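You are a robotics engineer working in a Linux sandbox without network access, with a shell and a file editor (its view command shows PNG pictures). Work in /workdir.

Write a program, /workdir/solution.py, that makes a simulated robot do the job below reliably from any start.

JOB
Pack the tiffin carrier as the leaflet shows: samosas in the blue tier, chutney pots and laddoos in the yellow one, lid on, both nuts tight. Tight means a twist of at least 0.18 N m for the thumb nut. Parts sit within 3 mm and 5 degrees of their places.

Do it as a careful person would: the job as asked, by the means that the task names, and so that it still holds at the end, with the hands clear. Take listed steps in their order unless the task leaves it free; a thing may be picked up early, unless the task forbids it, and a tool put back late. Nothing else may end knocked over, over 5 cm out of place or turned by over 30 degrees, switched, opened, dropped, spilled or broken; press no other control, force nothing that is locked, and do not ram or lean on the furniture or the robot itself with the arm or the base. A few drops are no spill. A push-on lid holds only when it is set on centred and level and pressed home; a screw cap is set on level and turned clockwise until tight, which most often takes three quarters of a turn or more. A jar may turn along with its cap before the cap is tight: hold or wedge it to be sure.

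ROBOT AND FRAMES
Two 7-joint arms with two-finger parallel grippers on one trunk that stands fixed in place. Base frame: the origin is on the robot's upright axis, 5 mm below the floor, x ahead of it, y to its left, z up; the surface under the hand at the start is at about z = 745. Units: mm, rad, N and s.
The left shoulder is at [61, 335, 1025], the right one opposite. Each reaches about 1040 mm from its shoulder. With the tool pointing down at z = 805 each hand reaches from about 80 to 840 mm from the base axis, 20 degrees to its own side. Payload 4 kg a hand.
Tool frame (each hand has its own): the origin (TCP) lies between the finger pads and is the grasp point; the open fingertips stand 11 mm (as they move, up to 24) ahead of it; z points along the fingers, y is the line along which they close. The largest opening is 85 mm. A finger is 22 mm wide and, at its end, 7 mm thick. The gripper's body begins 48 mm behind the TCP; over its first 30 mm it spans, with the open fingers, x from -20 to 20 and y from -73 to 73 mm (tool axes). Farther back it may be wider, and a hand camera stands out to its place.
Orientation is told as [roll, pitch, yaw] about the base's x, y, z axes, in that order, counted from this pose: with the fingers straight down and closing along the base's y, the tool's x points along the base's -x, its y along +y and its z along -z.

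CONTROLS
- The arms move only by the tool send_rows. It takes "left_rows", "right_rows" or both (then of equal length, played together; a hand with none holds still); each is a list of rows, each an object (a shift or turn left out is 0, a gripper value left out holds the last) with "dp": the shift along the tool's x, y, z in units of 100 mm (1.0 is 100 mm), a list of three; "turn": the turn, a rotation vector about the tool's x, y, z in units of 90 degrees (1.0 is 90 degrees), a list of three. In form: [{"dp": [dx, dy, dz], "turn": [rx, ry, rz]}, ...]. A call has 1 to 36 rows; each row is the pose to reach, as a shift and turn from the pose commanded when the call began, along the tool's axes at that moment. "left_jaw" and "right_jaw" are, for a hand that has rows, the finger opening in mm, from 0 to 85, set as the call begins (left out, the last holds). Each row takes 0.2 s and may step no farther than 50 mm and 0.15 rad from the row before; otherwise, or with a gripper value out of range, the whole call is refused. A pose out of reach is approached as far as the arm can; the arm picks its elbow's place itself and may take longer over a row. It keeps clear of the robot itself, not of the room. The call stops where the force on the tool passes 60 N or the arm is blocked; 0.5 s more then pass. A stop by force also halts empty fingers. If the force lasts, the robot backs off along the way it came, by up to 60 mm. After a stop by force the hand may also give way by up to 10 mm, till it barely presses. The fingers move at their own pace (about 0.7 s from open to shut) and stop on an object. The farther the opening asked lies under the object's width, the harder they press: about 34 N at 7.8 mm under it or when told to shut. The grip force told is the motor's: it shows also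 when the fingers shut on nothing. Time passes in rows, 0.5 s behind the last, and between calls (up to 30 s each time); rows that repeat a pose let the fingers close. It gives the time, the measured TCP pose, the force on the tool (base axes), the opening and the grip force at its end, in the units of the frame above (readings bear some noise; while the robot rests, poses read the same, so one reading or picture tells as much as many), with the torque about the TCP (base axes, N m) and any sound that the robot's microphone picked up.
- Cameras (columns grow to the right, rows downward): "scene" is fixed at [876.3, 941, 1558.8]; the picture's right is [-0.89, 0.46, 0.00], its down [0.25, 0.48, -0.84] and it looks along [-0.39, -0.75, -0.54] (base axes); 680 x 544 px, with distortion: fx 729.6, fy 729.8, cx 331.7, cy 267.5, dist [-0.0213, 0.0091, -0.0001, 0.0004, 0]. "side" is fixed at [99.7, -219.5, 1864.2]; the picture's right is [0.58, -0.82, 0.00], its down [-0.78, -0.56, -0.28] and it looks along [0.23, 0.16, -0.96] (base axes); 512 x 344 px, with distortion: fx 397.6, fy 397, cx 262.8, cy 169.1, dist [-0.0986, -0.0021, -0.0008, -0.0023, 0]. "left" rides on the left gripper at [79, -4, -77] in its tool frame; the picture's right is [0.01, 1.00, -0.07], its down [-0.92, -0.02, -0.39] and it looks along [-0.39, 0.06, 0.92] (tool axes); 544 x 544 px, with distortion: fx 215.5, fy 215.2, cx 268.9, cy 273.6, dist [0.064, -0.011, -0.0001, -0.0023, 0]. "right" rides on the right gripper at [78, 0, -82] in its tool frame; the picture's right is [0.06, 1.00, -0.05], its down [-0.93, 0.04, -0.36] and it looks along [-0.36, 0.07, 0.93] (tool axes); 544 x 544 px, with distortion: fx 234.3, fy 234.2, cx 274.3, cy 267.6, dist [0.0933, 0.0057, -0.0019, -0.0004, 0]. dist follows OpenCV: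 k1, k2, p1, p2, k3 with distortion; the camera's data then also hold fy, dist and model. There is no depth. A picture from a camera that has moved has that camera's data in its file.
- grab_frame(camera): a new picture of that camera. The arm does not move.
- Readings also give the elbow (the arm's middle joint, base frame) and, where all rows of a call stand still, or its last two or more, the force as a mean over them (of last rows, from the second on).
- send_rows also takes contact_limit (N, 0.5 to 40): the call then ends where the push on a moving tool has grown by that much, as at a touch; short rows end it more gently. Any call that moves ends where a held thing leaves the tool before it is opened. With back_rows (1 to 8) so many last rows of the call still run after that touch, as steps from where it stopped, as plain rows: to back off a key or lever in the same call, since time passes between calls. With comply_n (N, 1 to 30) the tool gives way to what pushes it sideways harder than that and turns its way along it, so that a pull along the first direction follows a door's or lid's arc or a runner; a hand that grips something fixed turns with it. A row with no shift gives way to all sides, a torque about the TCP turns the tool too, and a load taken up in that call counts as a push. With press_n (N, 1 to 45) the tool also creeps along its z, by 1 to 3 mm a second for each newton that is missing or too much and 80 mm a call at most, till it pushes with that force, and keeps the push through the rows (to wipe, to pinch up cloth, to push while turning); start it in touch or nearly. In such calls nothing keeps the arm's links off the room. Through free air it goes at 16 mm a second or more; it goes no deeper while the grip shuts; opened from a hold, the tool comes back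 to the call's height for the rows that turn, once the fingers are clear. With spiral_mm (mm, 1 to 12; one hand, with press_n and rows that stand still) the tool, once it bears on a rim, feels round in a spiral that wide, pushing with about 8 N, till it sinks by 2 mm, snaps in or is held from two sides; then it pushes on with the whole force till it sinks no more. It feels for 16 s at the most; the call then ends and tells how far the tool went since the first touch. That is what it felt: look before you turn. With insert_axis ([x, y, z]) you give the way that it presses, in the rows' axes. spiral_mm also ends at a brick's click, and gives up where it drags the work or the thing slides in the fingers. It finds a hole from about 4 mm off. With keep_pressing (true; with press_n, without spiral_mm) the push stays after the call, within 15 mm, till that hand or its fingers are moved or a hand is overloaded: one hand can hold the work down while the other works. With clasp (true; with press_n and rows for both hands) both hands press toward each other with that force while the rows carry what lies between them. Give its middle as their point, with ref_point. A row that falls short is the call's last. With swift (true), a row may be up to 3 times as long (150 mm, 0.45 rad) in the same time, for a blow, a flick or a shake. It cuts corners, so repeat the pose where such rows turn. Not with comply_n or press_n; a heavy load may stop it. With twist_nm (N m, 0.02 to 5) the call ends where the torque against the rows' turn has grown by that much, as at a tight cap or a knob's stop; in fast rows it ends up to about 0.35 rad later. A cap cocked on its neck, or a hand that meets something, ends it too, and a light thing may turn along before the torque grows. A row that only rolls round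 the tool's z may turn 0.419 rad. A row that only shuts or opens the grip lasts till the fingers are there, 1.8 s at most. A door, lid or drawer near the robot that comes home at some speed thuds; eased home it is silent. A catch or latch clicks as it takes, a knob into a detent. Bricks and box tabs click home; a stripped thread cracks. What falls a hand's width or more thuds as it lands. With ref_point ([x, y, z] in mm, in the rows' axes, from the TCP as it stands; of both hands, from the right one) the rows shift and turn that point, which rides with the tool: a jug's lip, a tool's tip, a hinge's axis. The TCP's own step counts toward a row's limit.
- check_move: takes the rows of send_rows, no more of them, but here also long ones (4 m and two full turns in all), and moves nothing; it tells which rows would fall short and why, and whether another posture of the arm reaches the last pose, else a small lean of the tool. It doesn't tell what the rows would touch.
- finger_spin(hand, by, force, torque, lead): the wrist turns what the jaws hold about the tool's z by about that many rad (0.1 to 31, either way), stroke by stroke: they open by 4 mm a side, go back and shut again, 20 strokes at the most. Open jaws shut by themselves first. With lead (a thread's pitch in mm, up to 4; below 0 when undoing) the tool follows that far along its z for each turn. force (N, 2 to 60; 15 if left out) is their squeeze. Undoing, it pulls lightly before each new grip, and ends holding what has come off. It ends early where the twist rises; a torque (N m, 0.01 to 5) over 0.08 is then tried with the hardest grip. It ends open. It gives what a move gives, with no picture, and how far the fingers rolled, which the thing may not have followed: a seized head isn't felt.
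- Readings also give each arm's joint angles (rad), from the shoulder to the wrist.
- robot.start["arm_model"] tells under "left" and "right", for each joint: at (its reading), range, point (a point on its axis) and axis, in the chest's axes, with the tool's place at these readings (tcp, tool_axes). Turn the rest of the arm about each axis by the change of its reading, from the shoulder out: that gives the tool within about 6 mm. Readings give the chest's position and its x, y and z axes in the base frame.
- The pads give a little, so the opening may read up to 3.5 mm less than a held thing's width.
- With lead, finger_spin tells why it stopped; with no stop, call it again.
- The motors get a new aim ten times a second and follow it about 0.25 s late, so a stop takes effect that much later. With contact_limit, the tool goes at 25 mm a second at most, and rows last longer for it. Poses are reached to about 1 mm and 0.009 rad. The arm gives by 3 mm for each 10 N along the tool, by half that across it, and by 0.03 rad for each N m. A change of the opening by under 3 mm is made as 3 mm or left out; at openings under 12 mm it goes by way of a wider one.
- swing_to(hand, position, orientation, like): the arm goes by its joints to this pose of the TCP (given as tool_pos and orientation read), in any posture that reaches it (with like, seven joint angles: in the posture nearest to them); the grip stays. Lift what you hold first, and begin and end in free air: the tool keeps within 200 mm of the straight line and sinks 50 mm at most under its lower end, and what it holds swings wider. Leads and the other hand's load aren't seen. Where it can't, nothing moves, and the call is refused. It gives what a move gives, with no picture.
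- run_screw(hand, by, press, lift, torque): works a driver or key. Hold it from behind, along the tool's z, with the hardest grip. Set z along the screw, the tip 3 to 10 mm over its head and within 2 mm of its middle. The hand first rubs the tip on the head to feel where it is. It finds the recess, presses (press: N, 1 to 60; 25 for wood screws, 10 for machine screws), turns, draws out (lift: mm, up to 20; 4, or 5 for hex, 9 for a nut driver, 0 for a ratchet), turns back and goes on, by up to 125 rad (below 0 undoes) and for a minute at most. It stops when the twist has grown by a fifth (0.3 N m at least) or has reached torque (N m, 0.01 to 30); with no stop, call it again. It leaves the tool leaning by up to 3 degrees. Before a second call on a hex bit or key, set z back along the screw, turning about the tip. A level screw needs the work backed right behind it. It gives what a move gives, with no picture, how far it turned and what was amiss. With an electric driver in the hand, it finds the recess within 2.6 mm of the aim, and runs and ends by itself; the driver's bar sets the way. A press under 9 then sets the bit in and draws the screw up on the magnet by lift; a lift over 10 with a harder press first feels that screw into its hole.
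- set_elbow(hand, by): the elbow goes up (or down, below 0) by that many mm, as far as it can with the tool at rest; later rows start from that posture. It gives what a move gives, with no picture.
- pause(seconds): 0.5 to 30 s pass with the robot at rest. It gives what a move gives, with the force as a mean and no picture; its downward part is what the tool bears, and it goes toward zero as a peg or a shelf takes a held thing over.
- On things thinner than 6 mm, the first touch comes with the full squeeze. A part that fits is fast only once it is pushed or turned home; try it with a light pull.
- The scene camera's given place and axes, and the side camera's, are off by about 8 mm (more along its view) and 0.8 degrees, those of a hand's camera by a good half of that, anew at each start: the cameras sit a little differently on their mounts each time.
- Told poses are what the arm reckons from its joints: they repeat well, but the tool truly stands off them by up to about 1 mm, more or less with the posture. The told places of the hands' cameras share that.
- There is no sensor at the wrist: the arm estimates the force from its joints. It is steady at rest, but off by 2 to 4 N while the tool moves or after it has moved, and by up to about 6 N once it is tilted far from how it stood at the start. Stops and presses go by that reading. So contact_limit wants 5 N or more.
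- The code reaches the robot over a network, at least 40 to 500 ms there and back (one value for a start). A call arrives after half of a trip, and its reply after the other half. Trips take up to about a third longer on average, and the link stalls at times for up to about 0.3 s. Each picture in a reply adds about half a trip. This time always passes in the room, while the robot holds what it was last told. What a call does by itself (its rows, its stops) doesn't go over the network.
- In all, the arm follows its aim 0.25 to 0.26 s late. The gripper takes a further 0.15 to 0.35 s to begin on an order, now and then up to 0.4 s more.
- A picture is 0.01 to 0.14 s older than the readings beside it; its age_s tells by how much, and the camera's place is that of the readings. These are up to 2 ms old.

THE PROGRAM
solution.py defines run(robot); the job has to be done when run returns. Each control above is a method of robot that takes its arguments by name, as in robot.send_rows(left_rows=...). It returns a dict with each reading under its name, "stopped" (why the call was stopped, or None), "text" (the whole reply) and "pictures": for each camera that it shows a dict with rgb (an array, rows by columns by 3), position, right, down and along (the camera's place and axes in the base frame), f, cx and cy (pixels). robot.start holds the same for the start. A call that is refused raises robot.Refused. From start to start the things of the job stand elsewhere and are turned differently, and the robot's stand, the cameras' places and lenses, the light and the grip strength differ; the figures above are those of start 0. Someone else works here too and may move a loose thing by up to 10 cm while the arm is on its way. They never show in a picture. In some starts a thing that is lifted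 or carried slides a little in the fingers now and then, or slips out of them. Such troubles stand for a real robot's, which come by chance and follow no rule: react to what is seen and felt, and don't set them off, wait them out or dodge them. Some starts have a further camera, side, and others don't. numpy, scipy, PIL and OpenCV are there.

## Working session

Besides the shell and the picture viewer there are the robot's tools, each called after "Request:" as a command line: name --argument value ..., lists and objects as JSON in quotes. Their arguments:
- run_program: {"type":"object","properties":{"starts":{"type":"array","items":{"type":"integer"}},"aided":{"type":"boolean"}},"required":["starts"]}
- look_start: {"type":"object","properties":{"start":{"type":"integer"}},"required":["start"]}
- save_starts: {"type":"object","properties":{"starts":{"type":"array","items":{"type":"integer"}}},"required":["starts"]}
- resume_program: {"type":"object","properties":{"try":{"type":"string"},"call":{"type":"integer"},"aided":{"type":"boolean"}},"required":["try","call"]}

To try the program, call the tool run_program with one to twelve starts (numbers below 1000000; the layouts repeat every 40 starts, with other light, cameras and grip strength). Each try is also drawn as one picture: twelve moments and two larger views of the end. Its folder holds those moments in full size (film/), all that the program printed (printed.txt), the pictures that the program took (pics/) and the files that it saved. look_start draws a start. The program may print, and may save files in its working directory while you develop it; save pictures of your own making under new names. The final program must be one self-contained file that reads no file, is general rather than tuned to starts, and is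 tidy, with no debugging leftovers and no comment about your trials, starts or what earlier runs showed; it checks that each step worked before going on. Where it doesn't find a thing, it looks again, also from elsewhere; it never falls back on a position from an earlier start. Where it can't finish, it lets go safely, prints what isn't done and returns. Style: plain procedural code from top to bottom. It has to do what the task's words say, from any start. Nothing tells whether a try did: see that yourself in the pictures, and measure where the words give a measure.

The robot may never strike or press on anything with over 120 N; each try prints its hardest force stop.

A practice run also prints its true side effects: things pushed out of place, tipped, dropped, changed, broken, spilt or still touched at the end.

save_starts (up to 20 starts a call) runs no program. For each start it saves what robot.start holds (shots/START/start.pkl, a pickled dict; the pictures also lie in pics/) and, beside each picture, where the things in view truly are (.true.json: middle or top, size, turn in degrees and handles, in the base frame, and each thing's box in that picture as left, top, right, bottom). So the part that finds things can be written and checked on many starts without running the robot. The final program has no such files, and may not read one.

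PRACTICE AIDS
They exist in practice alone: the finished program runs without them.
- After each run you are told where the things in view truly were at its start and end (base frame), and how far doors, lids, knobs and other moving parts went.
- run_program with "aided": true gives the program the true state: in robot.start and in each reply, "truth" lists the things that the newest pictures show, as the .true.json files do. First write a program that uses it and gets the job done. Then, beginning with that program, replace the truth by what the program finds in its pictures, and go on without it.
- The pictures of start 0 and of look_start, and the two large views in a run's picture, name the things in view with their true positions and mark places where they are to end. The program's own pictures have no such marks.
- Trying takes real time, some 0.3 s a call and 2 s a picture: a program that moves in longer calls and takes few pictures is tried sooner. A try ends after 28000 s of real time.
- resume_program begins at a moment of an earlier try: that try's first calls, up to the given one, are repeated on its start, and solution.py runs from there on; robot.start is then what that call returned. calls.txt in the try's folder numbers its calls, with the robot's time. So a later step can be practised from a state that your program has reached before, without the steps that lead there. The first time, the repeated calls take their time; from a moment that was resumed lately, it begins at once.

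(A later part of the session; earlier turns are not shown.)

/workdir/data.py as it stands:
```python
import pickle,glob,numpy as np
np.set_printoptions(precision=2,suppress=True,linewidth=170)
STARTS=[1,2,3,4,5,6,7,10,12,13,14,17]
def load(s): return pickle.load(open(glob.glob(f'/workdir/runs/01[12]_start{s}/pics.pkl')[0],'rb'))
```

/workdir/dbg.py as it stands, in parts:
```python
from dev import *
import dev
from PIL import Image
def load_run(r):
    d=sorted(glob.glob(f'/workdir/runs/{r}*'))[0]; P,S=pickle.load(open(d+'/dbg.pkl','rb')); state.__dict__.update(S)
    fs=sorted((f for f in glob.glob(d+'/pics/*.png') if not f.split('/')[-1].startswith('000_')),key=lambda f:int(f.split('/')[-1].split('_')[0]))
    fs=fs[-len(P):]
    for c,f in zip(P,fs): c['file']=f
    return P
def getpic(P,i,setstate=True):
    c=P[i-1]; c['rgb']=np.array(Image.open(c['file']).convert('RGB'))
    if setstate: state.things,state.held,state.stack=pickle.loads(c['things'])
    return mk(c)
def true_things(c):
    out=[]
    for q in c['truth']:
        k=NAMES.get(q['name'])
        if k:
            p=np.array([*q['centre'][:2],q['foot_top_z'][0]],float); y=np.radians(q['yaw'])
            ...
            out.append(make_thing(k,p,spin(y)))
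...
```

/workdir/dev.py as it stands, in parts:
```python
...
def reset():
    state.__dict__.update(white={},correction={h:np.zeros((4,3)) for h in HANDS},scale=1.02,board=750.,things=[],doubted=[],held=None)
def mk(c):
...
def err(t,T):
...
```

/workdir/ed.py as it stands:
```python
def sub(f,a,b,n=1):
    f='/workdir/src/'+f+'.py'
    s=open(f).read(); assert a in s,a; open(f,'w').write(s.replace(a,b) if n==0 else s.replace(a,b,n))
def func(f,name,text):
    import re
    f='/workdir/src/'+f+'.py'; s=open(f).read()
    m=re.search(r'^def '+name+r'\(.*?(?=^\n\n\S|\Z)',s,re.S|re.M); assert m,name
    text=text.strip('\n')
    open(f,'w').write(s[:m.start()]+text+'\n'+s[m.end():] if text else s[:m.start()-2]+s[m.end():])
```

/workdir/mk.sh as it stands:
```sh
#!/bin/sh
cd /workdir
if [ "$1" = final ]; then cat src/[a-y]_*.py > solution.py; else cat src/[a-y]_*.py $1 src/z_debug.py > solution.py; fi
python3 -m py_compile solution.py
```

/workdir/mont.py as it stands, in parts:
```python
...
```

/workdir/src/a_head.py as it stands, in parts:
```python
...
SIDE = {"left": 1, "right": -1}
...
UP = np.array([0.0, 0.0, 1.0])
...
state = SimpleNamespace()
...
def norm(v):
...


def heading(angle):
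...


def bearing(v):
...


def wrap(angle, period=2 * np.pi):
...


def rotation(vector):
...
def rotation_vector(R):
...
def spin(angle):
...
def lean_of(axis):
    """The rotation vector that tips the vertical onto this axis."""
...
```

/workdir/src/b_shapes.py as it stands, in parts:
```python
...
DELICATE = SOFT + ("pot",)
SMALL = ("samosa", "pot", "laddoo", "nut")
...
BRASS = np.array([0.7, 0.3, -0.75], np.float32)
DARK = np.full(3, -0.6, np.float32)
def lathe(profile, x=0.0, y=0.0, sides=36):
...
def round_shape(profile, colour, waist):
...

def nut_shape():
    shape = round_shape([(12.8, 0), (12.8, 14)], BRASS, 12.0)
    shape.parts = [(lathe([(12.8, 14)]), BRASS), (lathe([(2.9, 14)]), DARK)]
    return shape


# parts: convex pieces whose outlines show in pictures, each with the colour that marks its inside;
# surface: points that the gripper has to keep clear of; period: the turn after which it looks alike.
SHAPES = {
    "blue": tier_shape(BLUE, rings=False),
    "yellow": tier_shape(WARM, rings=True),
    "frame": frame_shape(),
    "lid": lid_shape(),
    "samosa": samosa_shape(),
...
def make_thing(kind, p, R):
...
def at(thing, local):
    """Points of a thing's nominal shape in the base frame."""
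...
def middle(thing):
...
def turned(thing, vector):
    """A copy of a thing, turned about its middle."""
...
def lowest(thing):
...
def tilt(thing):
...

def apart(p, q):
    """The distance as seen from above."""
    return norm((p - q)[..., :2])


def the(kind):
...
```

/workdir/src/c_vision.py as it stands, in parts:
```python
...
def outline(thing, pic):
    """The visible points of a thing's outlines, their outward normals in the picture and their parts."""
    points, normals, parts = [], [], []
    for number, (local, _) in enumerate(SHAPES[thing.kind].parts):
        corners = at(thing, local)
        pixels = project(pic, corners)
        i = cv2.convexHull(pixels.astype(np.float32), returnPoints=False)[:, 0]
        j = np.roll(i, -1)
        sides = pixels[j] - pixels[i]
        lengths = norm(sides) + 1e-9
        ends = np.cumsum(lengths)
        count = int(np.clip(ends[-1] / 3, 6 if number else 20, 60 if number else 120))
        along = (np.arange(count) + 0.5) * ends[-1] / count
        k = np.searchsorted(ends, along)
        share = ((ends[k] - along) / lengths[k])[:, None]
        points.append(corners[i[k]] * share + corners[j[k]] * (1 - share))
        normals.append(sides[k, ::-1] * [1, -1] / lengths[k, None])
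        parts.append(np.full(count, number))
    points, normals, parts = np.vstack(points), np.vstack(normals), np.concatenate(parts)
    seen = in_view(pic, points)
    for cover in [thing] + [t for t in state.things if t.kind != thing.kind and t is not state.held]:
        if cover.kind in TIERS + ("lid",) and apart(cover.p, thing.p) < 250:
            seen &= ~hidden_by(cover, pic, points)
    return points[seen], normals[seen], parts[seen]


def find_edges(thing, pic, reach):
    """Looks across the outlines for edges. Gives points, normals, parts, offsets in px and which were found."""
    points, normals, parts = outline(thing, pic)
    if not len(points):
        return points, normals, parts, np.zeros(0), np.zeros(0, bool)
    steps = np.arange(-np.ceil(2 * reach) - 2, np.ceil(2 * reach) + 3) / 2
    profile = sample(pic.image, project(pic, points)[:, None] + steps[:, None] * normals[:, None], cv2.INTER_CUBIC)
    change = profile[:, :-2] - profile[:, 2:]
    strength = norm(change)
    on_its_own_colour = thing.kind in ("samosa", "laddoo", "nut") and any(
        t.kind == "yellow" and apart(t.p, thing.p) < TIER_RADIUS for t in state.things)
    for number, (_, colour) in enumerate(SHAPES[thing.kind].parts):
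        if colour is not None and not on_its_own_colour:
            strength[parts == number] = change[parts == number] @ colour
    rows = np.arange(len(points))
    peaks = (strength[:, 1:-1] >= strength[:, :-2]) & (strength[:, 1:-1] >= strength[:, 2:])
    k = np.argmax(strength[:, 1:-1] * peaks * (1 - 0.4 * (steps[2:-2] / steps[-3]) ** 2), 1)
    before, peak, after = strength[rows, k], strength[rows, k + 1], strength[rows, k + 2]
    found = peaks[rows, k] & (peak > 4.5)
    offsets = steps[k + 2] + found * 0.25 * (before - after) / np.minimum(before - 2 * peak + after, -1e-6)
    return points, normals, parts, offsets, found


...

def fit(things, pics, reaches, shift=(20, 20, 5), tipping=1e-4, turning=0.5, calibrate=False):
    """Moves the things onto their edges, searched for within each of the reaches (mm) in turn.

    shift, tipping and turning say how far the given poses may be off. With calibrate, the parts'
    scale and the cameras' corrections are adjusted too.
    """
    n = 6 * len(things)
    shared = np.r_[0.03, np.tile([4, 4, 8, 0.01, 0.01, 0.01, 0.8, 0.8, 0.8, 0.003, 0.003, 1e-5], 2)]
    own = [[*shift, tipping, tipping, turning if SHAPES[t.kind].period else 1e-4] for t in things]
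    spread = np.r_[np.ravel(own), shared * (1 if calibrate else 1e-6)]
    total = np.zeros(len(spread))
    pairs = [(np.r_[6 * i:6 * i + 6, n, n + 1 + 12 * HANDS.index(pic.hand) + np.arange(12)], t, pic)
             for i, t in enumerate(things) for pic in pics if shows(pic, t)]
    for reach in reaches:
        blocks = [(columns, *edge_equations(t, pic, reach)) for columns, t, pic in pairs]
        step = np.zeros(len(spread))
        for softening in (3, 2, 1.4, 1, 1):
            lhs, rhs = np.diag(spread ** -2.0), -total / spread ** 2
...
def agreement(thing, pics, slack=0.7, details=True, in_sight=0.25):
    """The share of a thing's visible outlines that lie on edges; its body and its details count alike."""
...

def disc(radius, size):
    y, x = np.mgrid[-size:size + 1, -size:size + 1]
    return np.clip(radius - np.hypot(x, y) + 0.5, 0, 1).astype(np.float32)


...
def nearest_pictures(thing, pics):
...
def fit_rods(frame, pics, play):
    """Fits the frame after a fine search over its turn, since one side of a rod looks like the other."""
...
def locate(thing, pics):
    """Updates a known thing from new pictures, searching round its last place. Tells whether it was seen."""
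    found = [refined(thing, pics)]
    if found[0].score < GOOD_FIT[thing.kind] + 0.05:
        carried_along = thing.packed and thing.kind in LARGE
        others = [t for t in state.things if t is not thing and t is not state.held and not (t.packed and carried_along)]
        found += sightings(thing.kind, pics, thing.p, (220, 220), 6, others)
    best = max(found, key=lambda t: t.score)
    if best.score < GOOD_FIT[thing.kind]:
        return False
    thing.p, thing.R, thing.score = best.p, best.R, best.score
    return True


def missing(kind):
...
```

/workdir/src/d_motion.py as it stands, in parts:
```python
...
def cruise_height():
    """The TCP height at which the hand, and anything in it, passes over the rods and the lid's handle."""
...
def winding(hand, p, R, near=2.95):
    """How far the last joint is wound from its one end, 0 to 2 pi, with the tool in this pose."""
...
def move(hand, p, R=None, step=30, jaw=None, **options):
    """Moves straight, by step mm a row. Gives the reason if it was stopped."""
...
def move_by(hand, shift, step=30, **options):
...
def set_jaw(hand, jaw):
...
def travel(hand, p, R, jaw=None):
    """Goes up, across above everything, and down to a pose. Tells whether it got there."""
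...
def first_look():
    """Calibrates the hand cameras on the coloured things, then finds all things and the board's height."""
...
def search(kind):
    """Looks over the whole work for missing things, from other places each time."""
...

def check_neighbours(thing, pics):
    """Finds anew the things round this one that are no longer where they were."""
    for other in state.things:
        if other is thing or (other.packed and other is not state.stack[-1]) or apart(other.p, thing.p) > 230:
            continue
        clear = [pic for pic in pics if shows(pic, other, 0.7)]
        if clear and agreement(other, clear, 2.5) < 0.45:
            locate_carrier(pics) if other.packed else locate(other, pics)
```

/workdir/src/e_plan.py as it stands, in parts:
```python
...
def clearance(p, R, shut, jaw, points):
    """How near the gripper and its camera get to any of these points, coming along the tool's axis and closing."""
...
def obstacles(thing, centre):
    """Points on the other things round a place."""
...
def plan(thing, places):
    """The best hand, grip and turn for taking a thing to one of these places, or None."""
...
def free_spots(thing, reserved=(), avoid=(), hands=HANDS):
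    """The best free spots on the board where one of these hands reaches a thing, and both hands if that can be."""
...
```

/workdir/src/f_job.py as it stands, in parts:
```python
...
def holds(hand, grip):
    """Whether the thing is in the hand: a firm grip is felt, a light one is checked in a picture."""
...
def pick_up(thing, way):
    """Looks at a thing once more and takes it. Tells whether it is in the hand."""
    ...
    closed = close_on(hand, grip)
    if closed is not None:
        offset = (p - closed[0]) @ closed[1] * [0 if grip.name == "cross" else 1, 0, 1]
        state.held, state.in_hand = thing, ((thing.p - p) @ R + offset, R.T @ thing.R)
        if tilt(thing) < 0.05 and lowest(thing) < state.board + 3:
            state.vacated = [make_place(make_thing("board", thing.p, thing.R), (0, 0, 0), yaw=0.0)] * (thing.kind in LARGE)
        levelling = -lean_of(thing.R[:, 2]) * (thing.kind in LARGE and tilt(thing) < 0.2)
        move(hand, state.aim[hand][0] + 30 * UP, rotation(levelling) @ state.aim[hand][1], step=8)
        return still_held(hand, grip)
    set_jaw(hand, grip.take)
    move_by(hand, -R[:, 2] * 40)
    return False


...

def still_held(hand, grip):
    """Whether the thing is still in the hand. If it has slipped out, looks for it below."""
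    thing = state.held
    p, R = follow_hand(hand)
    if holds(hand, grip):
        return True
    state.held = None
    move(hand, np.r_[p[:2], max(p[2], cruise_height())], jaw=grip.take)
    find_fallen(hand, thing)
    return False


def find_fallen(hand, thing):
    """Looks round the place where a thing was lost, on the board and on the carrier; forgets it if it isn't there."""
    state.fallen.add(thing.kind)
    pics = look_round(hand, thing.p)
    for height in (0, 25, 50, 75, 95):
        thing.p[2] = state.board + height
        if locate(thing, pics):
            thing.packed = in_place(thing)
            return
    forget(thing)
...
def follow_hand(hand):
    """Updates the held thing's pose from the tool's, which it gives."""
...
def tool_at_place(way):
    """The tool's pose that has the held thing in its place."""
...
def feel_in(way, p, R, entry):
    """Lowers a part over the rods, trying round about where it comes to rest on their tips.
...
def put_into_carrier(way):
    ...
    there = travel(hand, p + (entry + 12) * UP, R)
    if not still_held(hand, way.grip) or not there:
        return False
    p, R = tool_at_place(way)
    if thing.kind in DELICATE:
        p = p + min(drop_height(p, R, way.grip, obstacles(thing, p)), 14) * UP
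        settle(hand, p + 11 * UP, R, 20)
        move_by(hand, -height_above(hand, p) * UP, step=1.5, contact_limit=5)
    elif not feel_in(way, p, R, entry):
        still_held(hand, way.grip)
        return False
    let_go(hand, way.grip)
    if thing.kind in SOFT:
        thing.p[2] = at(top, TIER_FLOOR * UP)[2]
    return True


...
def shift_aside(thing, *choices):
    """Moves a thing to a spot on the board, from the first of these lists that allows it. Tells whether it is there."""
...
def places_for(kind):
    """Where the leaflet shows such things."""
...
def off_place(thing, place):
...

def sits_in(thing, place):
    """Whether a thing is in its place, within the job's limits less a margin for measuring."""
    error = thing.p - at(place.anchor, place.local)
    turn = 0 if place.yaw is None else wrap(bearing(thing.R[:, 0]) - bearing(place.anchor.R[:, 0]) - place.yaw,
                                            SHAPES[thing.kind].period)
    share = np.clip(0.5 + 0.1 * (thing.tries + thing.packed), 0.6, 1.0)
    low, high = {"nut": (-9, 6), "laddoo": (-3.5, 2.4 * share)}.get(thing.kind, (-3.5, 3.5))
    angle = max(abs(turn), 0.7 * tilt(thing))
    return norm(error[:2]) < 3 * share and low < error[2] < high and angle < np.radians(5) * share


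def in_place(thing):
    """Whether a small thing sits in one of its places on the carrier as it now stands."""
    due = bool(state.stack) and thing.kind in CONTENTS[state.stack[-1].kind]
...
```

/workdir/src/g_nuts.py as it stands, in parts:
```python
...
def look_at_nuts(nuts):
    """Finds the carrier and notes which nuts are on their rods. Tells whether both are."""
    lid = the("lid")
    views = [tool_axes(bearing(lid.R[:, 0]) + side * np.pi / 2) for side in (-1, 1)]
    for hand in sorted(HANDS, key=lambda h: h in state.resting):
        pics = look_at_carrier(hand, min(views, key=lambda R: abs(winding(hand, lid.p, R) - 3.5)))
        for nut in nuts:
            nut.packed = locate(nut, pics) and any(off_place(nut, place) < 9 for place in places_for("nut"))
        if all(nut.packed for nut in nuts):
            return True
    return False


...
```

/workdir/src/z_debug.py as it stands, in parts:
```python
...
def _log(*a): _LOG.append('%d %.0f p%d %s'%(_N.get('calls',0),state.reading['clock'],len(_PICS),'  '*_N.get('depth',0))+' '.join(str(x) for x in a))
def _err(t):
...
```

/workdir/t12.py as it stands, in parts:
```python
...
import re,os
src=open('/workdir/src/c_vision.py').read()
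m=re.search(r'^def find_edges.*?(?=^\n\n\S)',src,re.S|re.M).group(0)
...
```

```bash
cd /workdir && mkdir -p old/c8 && cp src/*.py old/c8/ && python3 - <<'E'
from ed import *
func('f_job','still_held','''
def still_held(hand, grip):
    """Whether the thing is still in the hand. If it has slipped out, looks for it below.

    Food may not stand out from what lies behind it, so it gets a second look with the wrist turned.
    """
    thing = state.held
    p, R = follow_hand(hand)
    if holds(hand, grip):
        return True
    above = np.r_[p[:2], max(p[2], cruise_height())]
    if grip.name in DELICATE:
        travel(hand, above, spin(1.4 * SIDE[hand] * np.sign(2.9 - winding(hand, p, R))) @ R)
        if holds(hand, grip):
            travel(hand, p, R)
            return True
    state.held = None
    move(hand, above, jaw=grip.take)
    find_fallen(hand, thing)
    return False
''')
sub('f_job','''    elif not feel_in(way, p, R, entry):
        still_held''','''    elif not feel_in(way, p, R, entry):
        move_by(hand, 20 * UP * (thing.kind == "pot"), step=5)
        still_held''')
sub('f_job','''    elif not feel_in(way, p, R, entry):
        move_by(hand, 20 * UP * (thing.kind == "pot"), step=5)
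        still_held''','''    elif not feel_in(way, p, R, entry):
        still_held''')

func('b_shapes','nut_shape','''
def nut_shape():
    """A knurled head on a collar. Its sides are dark, so only what faces up counts unless it lies on its rim."""
    shape = round_shape([(6.7, 0), (12.8, 4.4), (12.8, 14)], BRASS, 12.0)
    shape.parts = [(lathe([(12.8, 14)]), BRASS), (lathe([(2.9, 14)]), DARK)]
    shape.parts_upside_down = [(lathe([(12.8, 4.4)]), BRASS), (lathe([(2.9, 0)]), DARK)]
    shape.parts_on_rim = [(lathe([(12.8, 4.4), (12.8, 14)]), BRASS), (lathe([(6.7, 0), (6.7, 4.4)]), None)]
    return shape
''')
sub('b_shapes','''def apart(p, q):''','''def parts_of(thing):
    """The pieces whose outlines show, as the thing lies."""
    shape = SHAPES[thing.kind]
    if thing.kind != "nut" or tilt(thing) < 0.7:
        return shape.parts
    return shape.parts_on_rim if tilt(thing) < 2.5 else shape.parts_upside_down


def apart(p, q):''')
sub('c_vision','for number, (local, _) in enumerate(SHAPES[thing.kind].parts):','for number, (local, _) in enumerate(parts_of(thing)):')
sub('c_vision','for number, (_, colour) in enumerate(SHAPES[thing.kind].parts):','for number, (_, colour) in enumerate(parts_of(thing)):')
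E
grep -n "DELICATE" src/*.py | cut -c1-150
```

```text
src/b_shapes.py:14:DELICATE = SOFT + ("pot",)
src/e_plan.py:11:    return thing.kind in DELICATE and bool(state.stack) and apart(thing.p, state.stack[0].p) < TIER_INSIDE
src/f_job.py:10:    if grip.name not in DELICATE:
src/f_job.py:57:    if grip.name in DELICATE:
src/f_job.py:124:    if grip.name in DELICATE:
src/f_job.py:258:    if thing.kind in DELICATE:
```

```bash
cd /workdir && python3 - <<'E'
from ed import *
sub('b_shapes','BRASS, 12.0)','BRASS, 9.2)')
func('c_vision','refined','''
def fitted(guess, pics, reaches=(8, 5, 3, 2, 1.5), **play):
    """A fitted and scored copy of a guess."""
    thing = make_thing(guess.kind, guess.p, guess.R)
    fit([thing], pics, reaches, **play)
    if thing.kind == "frame":
        fit_rods(thing, pics, 20)
    thing.score = agreement(thing, pics)
    return thing


def best_of(things):
    return max(things, key=lambda t: t.score)


def refined(guess, pics):
    """The best fit near a guess. It stands level unless another lie fits clearly better; a laddoo keeps its lie."""
    kind, known = guess.kind, guess.score > 0
    pics = nearest_pictures(guess, pics)
    upside_down = kind in ("pot", "nut") and guess.R[2, 2] < 0
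    level = turned(guess, -lean_of(guess.R[:, 2] * (-1 if upside_down else 1)) * (kind != "laddoo"))
    best = fitted(level, pics)
    if known and kind in SMALL:
        best = best_of([best, fitted(level, pics, (2, 1.5, 1.5))])
    if best.score > 0.88 or (best.score < 0.15 and tilt(guess) < 0.05) or kind in ("frame", "laddoo"):
        return best
    if kind == "nut" and (known or kind in state.fallen):
        other = best_of([fitted(turned(best, lie), pics) for lie in NUT_LIES])
        best = other if other.score > best.score + 0.05 else best
    leaning = fitted(guess if tilt(guess) > 0.05 else best, pics, shift=(20, 20, 20), tipping=0.3)
    return leaning if leaning.score > best.score + 0.08 and tilt(leaning) > 0.04 else best
''')
sub('c_vision','''

def disc(''','''NUT_LIES = [np.pi * heading(0)] + [np.pi / 2 * heading(k * np.pi / 6) for k in range(12)]


def disc(''')
sub('c_vision','best = max(found, key=lambda t: t.score)','best = best_of(found)')
sub('c_vision','''    own = [[*shift, tipping, tipping, turning if SHAPES[t.kind].period else 1e-4] for t in things]
''','''    own = [[*shift, tipping, tipping, turning if shows_its_turn(t) else 1e-4] for t in things]
''')
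sub('c_vision','''def fit(things''','''def shows_its_turn(thing):
    """Whether a thing looks different when it is turned about the vertical."""
    return SHAPES[thing.kind].period > 0 or (thing.kind != "laddoo" and abs(thing.R[2, 2]) < 0.3)


def fit(things''')
func('f_job','sits_in','''
def sits_in(thing, place):
    """Whether a thing is in its place, within the job's limits less a margin for measuring; a nut, on its rod."""
    goal = at(place.anchor, place.local)
    if thing.kind == "nut":
        return apart(middle(thing), goal) < 5 and -14 < lowest(thing) - goal[2] < 6
    turn = 0 if place.yaw is None else wrap(bearing(thing.R[:, 0]) - bearing(place.anchor.R[:, 0]) - place.yaw,
                                            SHAPES[thing.kind].period)
    share = np.clip(0.65 + 0.07 * (thing.tries + thing.packed), 0.72, 1.0)
    high = 2.1 * share if thing.kind == "laddoo" else 3.5
    angle = max(abs(turn), 0.7 * tilt(thing))
    return apart(thing.p, goal) < 3 * share and -3.5 < thing.p[2] - goal[2] < high and angle < np.radians(5) * share
''')
sub('g_nuts','any(off_place(nut, place) < 9 for place in places_for("nut"))','in_place(nut)')
sub('f_job','''    check_neighbours(thing, pics)
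    p, R = middle(thing) + thing.R @ local_p, thing.R @ local_R
    if norm(p - grip.p) > 6 or norm(rotation_vector(R @ grip.R.T)) > 0.09 or clearance(p, R, grip.width, grip.take, obstacles(thing, p)) < -1:
        return False
''','''    check_neighbours(thing, pics)
    thing.packed = in_place(thing)
    p, R = middle(thing) + thing.R @ local_p, thing.R @ local_R
    moved = norm(p - grip.p) > 6 or norm(rotation_vector(R @ grip.R.T)) > 0.09
    if thing.packed or moved or clearance(p, R, grip.width, grip.take, obstacles(thing, p)) < -1:
        return False
''')
E
sed -i 's/doubted=\[\],held=None)/doubted=[],held=None,fallen=set())/' dev.py
cat > x/nutdrop.py <<'E'


def do_job():
    state.setbacks=0; _T['tlimit']=1500
    first_look(); the('frame').packed=True; state.stack=[the('frame')]
    rng=np.random.default_rng(int(state.board*1000)%1000)
    fixed=max((t for t in state.things if t.kind=='nut'),key=lambda t:apart(t.p,np.array([450,-100,0])))
    def nut():
        if missing('nut'): search('nut')
        return next(t for t in state.things if t.kind=='nut' and apart(t.p,fixed.p)>10)
    for r in range(7):
        for k in range(3):
            t=nut(); way=plan(t,free_spots(t))
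            if way and pick_up(t,way): break
        hand=way.hand; p,R=tool_at_place(way); p[2]=cruise_height()-rng.uniform(0,60)
        travel(hand,p,R); _log('DROP')
        move(hand,p,R@rotation([0,-rng.uniform(0.2,0.6),0])); set_jaw(hand,38); move(hand,p,R); set_jaw(hand,21)
        still_held(hand,way.grip); out=[]
        for k in range(7):
            t=nut(); out.append('%.0f/%s/%.2f'%(np.degrees(tilt(t)),_err(t).split()[-1].strip('.]') or _err(t).split()[-2],t.score))
            if tilt(t)<0.08: break
            state.setbacks=0 if shift_aside(t,free_spots(t)) else state.setbacks+1
        print(' '.join(out))
def clear_hands(): pass
def open_steps(): return []
E
./mk.sh x/nutdrop.py
cat > t8.py <<'E'
from dbg import *
P=load_run('044_start44')
for ids in ((146,147,148),(149,150),(153,154),(162,163),(168,169),(142,143)):
    pics=[getpic(P,i) for i in ids]
    t=min((t for t in true_things(P[ids[0]-1]) if t.kind=='nut'),key=lambda t:t.p[1]); t.score=0.6
    t0=time.time(); r=refined(t,pics); print(ids,'%.2f'%r.score,err(r,P[ids[0]-1]['truth']),'%.2f'%(time.time()-t0))
E
python3 t8.py
```

```text
(146, 147, 148) 0.95 [ -0.1   -0.42  -1.     0.   180.   180.  ] 0.26
(149, 150) 0.87 [  0.39  -0.05   0.35   0.   180.   180.  ] 0.18
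(153, 154) 0.95 [ -0.09  -1.29  -2.34   0.   180.   180.  ] 0.18
(162, 163) 0.79 [ -0.27  -0.41  -1.03   0.   180.   180.  ] 0.20
(168, 169) 0.80 [ -0.46  -0.29   0.04   0.   180.   180.  ] 0.21
(142, 143) 0.96 [ 0.35 -0.11  1.33  0.    0.    0.  ] 0.02
```

Request:
run_program --starts '[0,8,15]' --aided true

```text
start 0: the program ran to its end; ended at 324 s after 178 calls; force stops 0; side effects: none; picture: runs/045_start0/film.png
truly, at the start (base frame, mm): tiffin frame middle [513.0, -122.0, 806.0], turned -82.0 degrees; blue tier middle [537.0, -426.0, 772.0], turned -41.0 degrees; yellow tier middle [366.0, -422.0, 772.0], turned 84.0 degrees; samosa middle [333.0, 4.0, 763.0], turned -77.0 degrees; samosa middle [344.0, -71.0, 763.0], turned -90.0 degrees; samosa middle [323.0, 114.0, 763.0], turned -137.0 degrees; samosa middle [339.0, -248.0, 763.0], turned -57.0 degrees; chutney pot middle [416.0, 216.0, 768.0], turned 120.0 degrees; laddoo middle [334.0, 292.0, 760.0], turned -80.0 degrees; chutney pot middle [316.0, 178.0, 768.0], turned -73.0 degrees; laddoo middle [611.0, -20.0, 768.0], turned 145.0 degrees; tiffin lid middle [548.0, 97.0, 772.0], turned -47.0 degrees; thumb nut middle [411.0, -9.0, 760.0], turned 142.0 degrees; thumb nut middle [371.0, -181.0, 760.0], turned -52.0 degrees; grey pastry board middle [461.0, -151.0, 749.0], turned -89.0 degrees; tiffin carrier leaflet middle [795.0, -168.0, 889.0], turned -90.0 degrees
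truly, at the end (base frame, mm): tiffin frame middle [513.0, -122.0, 806.0], turned -82.0 degrees; blue tier middle [537.0, -426.0, 772.0], turned -41.0 degrees; yellow tier middle [365.0, -422.0, 772.0], turned 84.0 degrees; samosa middle [333.0, 4.0, 763.0], turned -77.0 degrees; samosa middle [344.0, -71.0, 763.0], turned -90.0 degrees; samosa middle [323.0, 114.0, 763.0], turned -137.0 degrees; samosa middle [339.0, -248.0, 763.0], turned -57.0 degrees; chutney pot middle [416.0, 216.0, 768.0], turned 120.0 degrees; laddoo middle [334.0, 292.0, 760.0], turned -80.0 degrees; chutney pot middle [316.0, 178.0, 768.0], turned -73.0 degrees; laddoo middle [611.0, -20.0, 768.0], turned 145.0 degrees; tiffin lid middle [548.0, 97.0, 772.0], turned -47.0 degrees; thumb nut middle [445.0, 6.0, 760.0], turned 91.0 degrees; thumb nut middle [371.0, -181.0, 760.0], turned -52.0 degrees; grey pastry board middle [461.0, -151.0, 749.0], turned -89.0 degrees; tiffin carrier leaflet middle [795.0, -168.0, 889.0], turned -90.0 degrees
0/0./0.98
0/0./0.98
0/0./0.98
0/0./0.98
0/0./0.98
0/0./0.98
0/0./0.98
Not done: both nuts tight
cpu 24 {'look_round': 7}

start 8: the program ran to its end; ended at 525 s after 177 calls; force stops 0; side effects: none; picture: runs/045_start8/film.png
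truly, at the start (base frame, mm): tiffin frame middle [445.0, -94.0, 791.0], turned -94.0 degrees; blue tier middle [531.0, -449.0, 758.0], turned 97.0 degrees; yellow tier middle [525.0, 193.0, 758.0], turned 176.0 degrees; samosa middle [340.0, 261.0, 749.0], turned -9.0 degrees; samosa middle [303.0, -59.0, 749.0], turned -128.0 degrees; samosa middle [538.0, -273.0, 749.0], turned -109.0 degrees; samosa middle [333.0, -219.0, 749.0], turned -151.0 degrees; chutney pot middle [286.0, 100.0, 754.0], turned 66.0 degrees; laddoo middle [372.0, 203.0, 754.0], turned 174.0 degrees; chutney pot middle [307.0, 190.0, 754.0], turned 165.0 degrees; laddoo middle [570.0, -49.0, 754.0], turned -105.0 degrees; tiffin lid middle [299.0, -378.0, 758.0], turned 149.0 degrees; thumb nut middle [420.0, -233.0, 746.0], turned 106.0 degrees; thumb nut middle [557.0, -186.0, 746.0], turned -110.0 degrees; grey pastry board middle [402.0, -117.0, 735.0], turned -93.0 degrees; tiffin carrier leaflet middle [771.0, -63.0, 869.0], turned -84.0 degrees
truly, at the end (base frame, mm): tiffin frame middle [445.0, -94.0, 791.0], turned -94.0 degrees; blue tier middle [531.0, -449.0, 758.0], turned 97.0 degrees; yellow tier middle [525.0, 193.0, 758.0], turned 176.0 degrees; samosa middle [340.0, 261.0, 749.0], turned -9.0 degrees; samosa middle [303.0, -59.0, 749.0], turned -128.0 degrees; samosa middle [538.0, -273.0, 749.0], turned -109.0 degrees; samosa middle [333.0, -219.0, 749.0], turned -151.0 degrees; chutney pot middle [286.0, 100.0, 754.0], turned 66.0 degrees; laddoo middle [372.0, 203.0, 754.0], turned 174.0 degrees; chutney pot middle [307.0, 190.0, 754.0], turned 165.0 degrees; laddoo middle [570.0, -49.0, 754.0], turned -105.0 degrees; tiffin lid middle [299.0, -378.0, 758.0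], turned 149.0 degrees; thumb nut middle [305.0, -3.0, 751.0], turned 78.0 degrees; thumb nut middle [557.0, -186.0, 746.0], turned -110.0 degrees; grey pastry board middle [402.0, -117.0, 735.0], turned -93.0 degrees
0/0./0.98
0/0./0.98
0/0./0.97
97/90./0.67 97/90./0.67 90/90./0.56 90/90./0.63 90/90./0.63 90/90./0.61 90/90./0.61
st recent call last):
  File "solution.py", line 2040, in do_job
    try: _do_job()
         ~~~~~~~^^
  File "solution.py", line 1933, in do_job
    hand=way.hand; p,R=tool_at_place(way); p[2]=cruise_height()-rng.uniform(0,60)
                       ~~~~~~~~~~~~~^^^^^
  File "solution.py", line 1387, in tool_at_place
    placed = make_thing(state.held.kind, at(place.anchor, place.local), R @ axes)
                        ^^^^^^^^^^^^^^^
AttributeError: 'NoneType' object has no attribute 'kind'

    task()
    ~~~~^^
  File "solution.py", line 2040, in do_job
    try: _do_job()
         ~~~~~~~^^
  File "solution.py", line 1933, in do_job
    hand=way.hand; p,R=tool_at_place(way); p[2]=cruise_height()-rng.uniform(0,60)
                       ~~~~~~~~~~~~~^^^^^
  File "solution.py", line 1387, in tool_at_place
    placed = make_thing(state.held.kind, at(place.anchor, place.local), R @ axes)
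                        ^^^^^^^^^^^^^^^
AttributeError: 'NoneType' object has no attribute 'kind'

cpu 28 {'look_round': 4, 'unwind': 14, 'pick_up!': 10}

start 15: the program ran to its end; ended at 326 s after 177 calls; force stops 0; side effects: tiffin nut on the floor; picture: runs/045_start15/film.png
truly, at the start (base frame, mm): tiffin frame middle [511.0, -106.0, 811.0], turned -98.0 degrees; blue tier middle [545.0, 212.0, 777.0], turned -179.0 degrees; yellow tier middle [369.0, -407.0, 777.0], turned 34.0 degrees; samosa middle [607.0, 28.0, 767.0], turned -125.0 degrees; samosa middle [311.0, -250.0, 767.0], turned 158.0 degrees; samosa middle [369.0, -143.0, 767.0], turned -52.0 degrees; samosa middle [372.0, 225.0, 767.0], turned -81.0 degrees; chutney pot middle [374.0, -20.0, 772.0], turned -36.0 degrees; laddoo middle [388.0, 61.0, 772.0], turned 84.0 degrees; chutney pot middle [612.0, -184.0, 772.0], turned 51.0 degrees; laddoo middle [379.0, 126.0, 772.0], turned 87.0 degrees; tiffin lid middle [588.0, -444.0, 776.0], turned 173.0 degrees; thumb nut middle [322.0, 87.0, 763.0], turned -107.0 degrees; thumb nut middle [299.0, -81.0, 763.0], turned -80.0 degrees; grey pastry board middle [456.0, -128.0, 752.0], turned -89.0 degrees; tiffin carrier leaflet middle [829.0, -58.0, 871.0], turned -90.0 degrees
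truly, at the end (base frame, mm): 
0/0./0.94
0/0./0.93
180/180./0.92 0/0./0.95
0/0./0.91
0/0./0.93
Traceback (most recent call last):
  File "solution.py", line 2040, in do_job
    try: _do_job()
         ~~~~~~~^^
  File "solution.py", line 1938, in do_job
    t=nut(); out.append('%.0f/%s/%.2f'%(np.degrees(tilt(t)),_err(t).split()[-1].strip('.]') or _err(t).split()[-2],t.score))
                                                            ~~~~~~~~~~~~~~~^^^^
IndexError: list index out of range

The work was broken off: IndexError('list index out of range')
Not done: both nuts tight
cpu 30 {'look_round': 6, 'set_down': 1, 'locate!': 5}
```

```bash
cd /workdir && grep -E "SHORT|plan nut.* t9" runs/045_start8/log.txt | sed 's/  */ /g; s/E\[[^]]*\]//' | cut -c1-200 | head -14; echo; grep -h SHORT runs/04[34]*/log.txt | grep -v "^[0-9]* \(576\|1066\|1674\) " | sed 's/  */ /g' | cut -c1-200 | head
```

```text
118 255 p38 plan nut[313.1 -3.4 752.9] y156.3 t96.5 s0.67  [8] = way(right c137 nut lean0.90 to board[326. 30. 738.9]) 
119 260 p38 SHORT right [ 46.1 210.5 904.6] [ 52.7 205.6 905.9] [ 4.5 19.5 -6.3] [1.658, 1.119, -0.777, 1.08, 1.223, 1.946, -2.548] True 5.29
122 282 p38 SHORT right [243.8 7.9 802.4] [256.5 -28.9 919.4] [ -0.7 92.3 232.9] [-0.597, -1.161, -1.403, 2.302, -0.941, 0.628, -0.288] True 5.02
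124 292 p38 plan nut[313.1 -3.4 752.9] y156.3 t96.5 s0.67  [8] = way(left c141 nut lean0.75 to board[414. 86. 738.9]) 
126 298 p38 SHORT left [ 55.8 -108.7 904.6] [ 97.3 -20.6 934.1] [ 58.9 131.8 -458.9] [-0.161, -0.796, -1.452, 2.274, -0.682, 0.583, -0.311] True 5.03
130 321 p39 plan nut[311.5 -4.6 755.3] y165.8 t90.0 s0.56  [8] = way(left c122 nut lean0.60 to board[358. 70. 738.9]) 
135 334 p41 plan nut[312.5 -4.8 751.8] y75.2 t90.0 s0.63  [8] = way(right c158 nut lean0.90 to board[358. 70. 738.9]) 
137 343 p41 SHORT right [ 67.3 233.9 904.6] [134.5 42.4 955.9] [-58.7 299.9 913. ] [-0.374, -1.049, -1.178, 2.232, -1.084, 0.939, 0.271] True 5.32
140 362 p41 SHORT right [244.7 13.1 802.1] [251.2 -8.2 915.1] [ 16.3 55. 150.5] [-1.199, -0.518, -2.7, 2.143, 0.908, 0.84, -2.389] True 5.09
142 378 p41 plan nut[312.5 -4.8 751.8] y75.2 t90.0 s0.63  [8] = way(right c163 nut lean0.60 to board[366. 30. 738.9]) 
146 385 p43 plan nut[312.1 -3.2 751.9] y84.1 t90.0 s0.61  [8] = way(left c201 nut lean0.90 to board[326. 30. 738.9]) 
148 395 p43 SHORT left [ -1.5 -139.8 904.6] [ 63.5 -17.3 943.6] [ 91.1 210.7 -608.1] [-0.97, -0.183, -3.004, 2.323, 1.031, 0.75, -2.147] True 5.21
151 414 p43 SHORT left [242.3 4. 802.2] [287.5 126.5 959.9] [ 146.7 288.9 -717.2] [-0.951, -0.56, -0.887, 2.531, -1.187, 0.958, 1.621] True 4.80
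153 419 p43 plan nut[312.1 -3.2 751.9] y84.1 t90.0 s0.61  [8] = way(left c174 nut lean0.90 to board[326. 30. 738.9]) 

576 749 p114 SHORT left [403.3 145.9 909.4] [412.7 149.1 901.6] [ 2.4 4.4 -3.8] [-0.333, 1.086, -1.649, 1.861, 1.079, 1.504, -1.962] True 4.07
946 1443 p171 SHORT right [ 270. -350. 1060.] [ 286.6 -339.2 1053.1] [ -33.9 -23.6 -244.2] [-1.353, 0.674, -2.18, 1.991, 0.574, 1.597, 1.36] True 0.50
954 1458 p173 SHORT right [ 270. -350. 1060.] [ 276.2 -344.5 1059.2] [-57.2 -29.7 -94.8] [-1.398, 0.665, -2.234, 1.998, 0.564, 1.62, 1.51] True 0.50
1256 2208 p157 SHORT right [ 270. -350. 1060.] [ 316.5 -303.1 1035.5] [ 2.2 -6. -608. ] [-0.929, 0.916, -2.171, 1.969, 0.735, 1.747, 0.611] True 0.50
1264 2226 p159 SHORT right [ 270. -350. 1060.] [ 301. -300.6 1044.3] [ 0.8 -6.4 -355. ] [-0.942, 0.899, -2.22, 1.977, 0.695, 1.758, 0.836] True 0.50
935 1541 p195 SHORT left [ 438.8 -160.8 971.6] [ 487.9 -186. 928.9] [ 428.7 224.3 2877.8] [0.764, 1.276, 1.005, 0.038, -1.318, 1.979, -1.199] True 1.50
970 1618 p206 SHORT left [ 496.8 -120.5 921.6] [ 492.8 -120.7 915.5] [ 9.7 3.9 -10. ] [0.942, 0.878, 0.342, 0.939, -0.262, 1.37, 1.812] True 1.48
1067 1795 p244 SHORT right [ 915.3 -287.8 840.5] [ 918.5 -288.3 914.2] [ 59.8 -86.5 24.2] [0.545, 1.271, 1.278, 0.852, -1.037, 0.778, -0.183] True 3.73
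1070 1801 p245 SHORT right [ 914.7 -287.6 840. ] [ 913.4 -288.2 897.6] [ 11.2 -61.4 10.7] [0.569, 1.311, 1.309, 0.855, -1.005, 0.778, -0.222] True 3.73
1073 1809 p246 SHORT right [ 913. -339.5 838.8] [ 912.1 -346.8 857.9] [ -0.2 -18.8 -10.2] [-0.281, 1.152, -0.307, 0.857, -0.386, 0.555, 1.211] True 2.27
```

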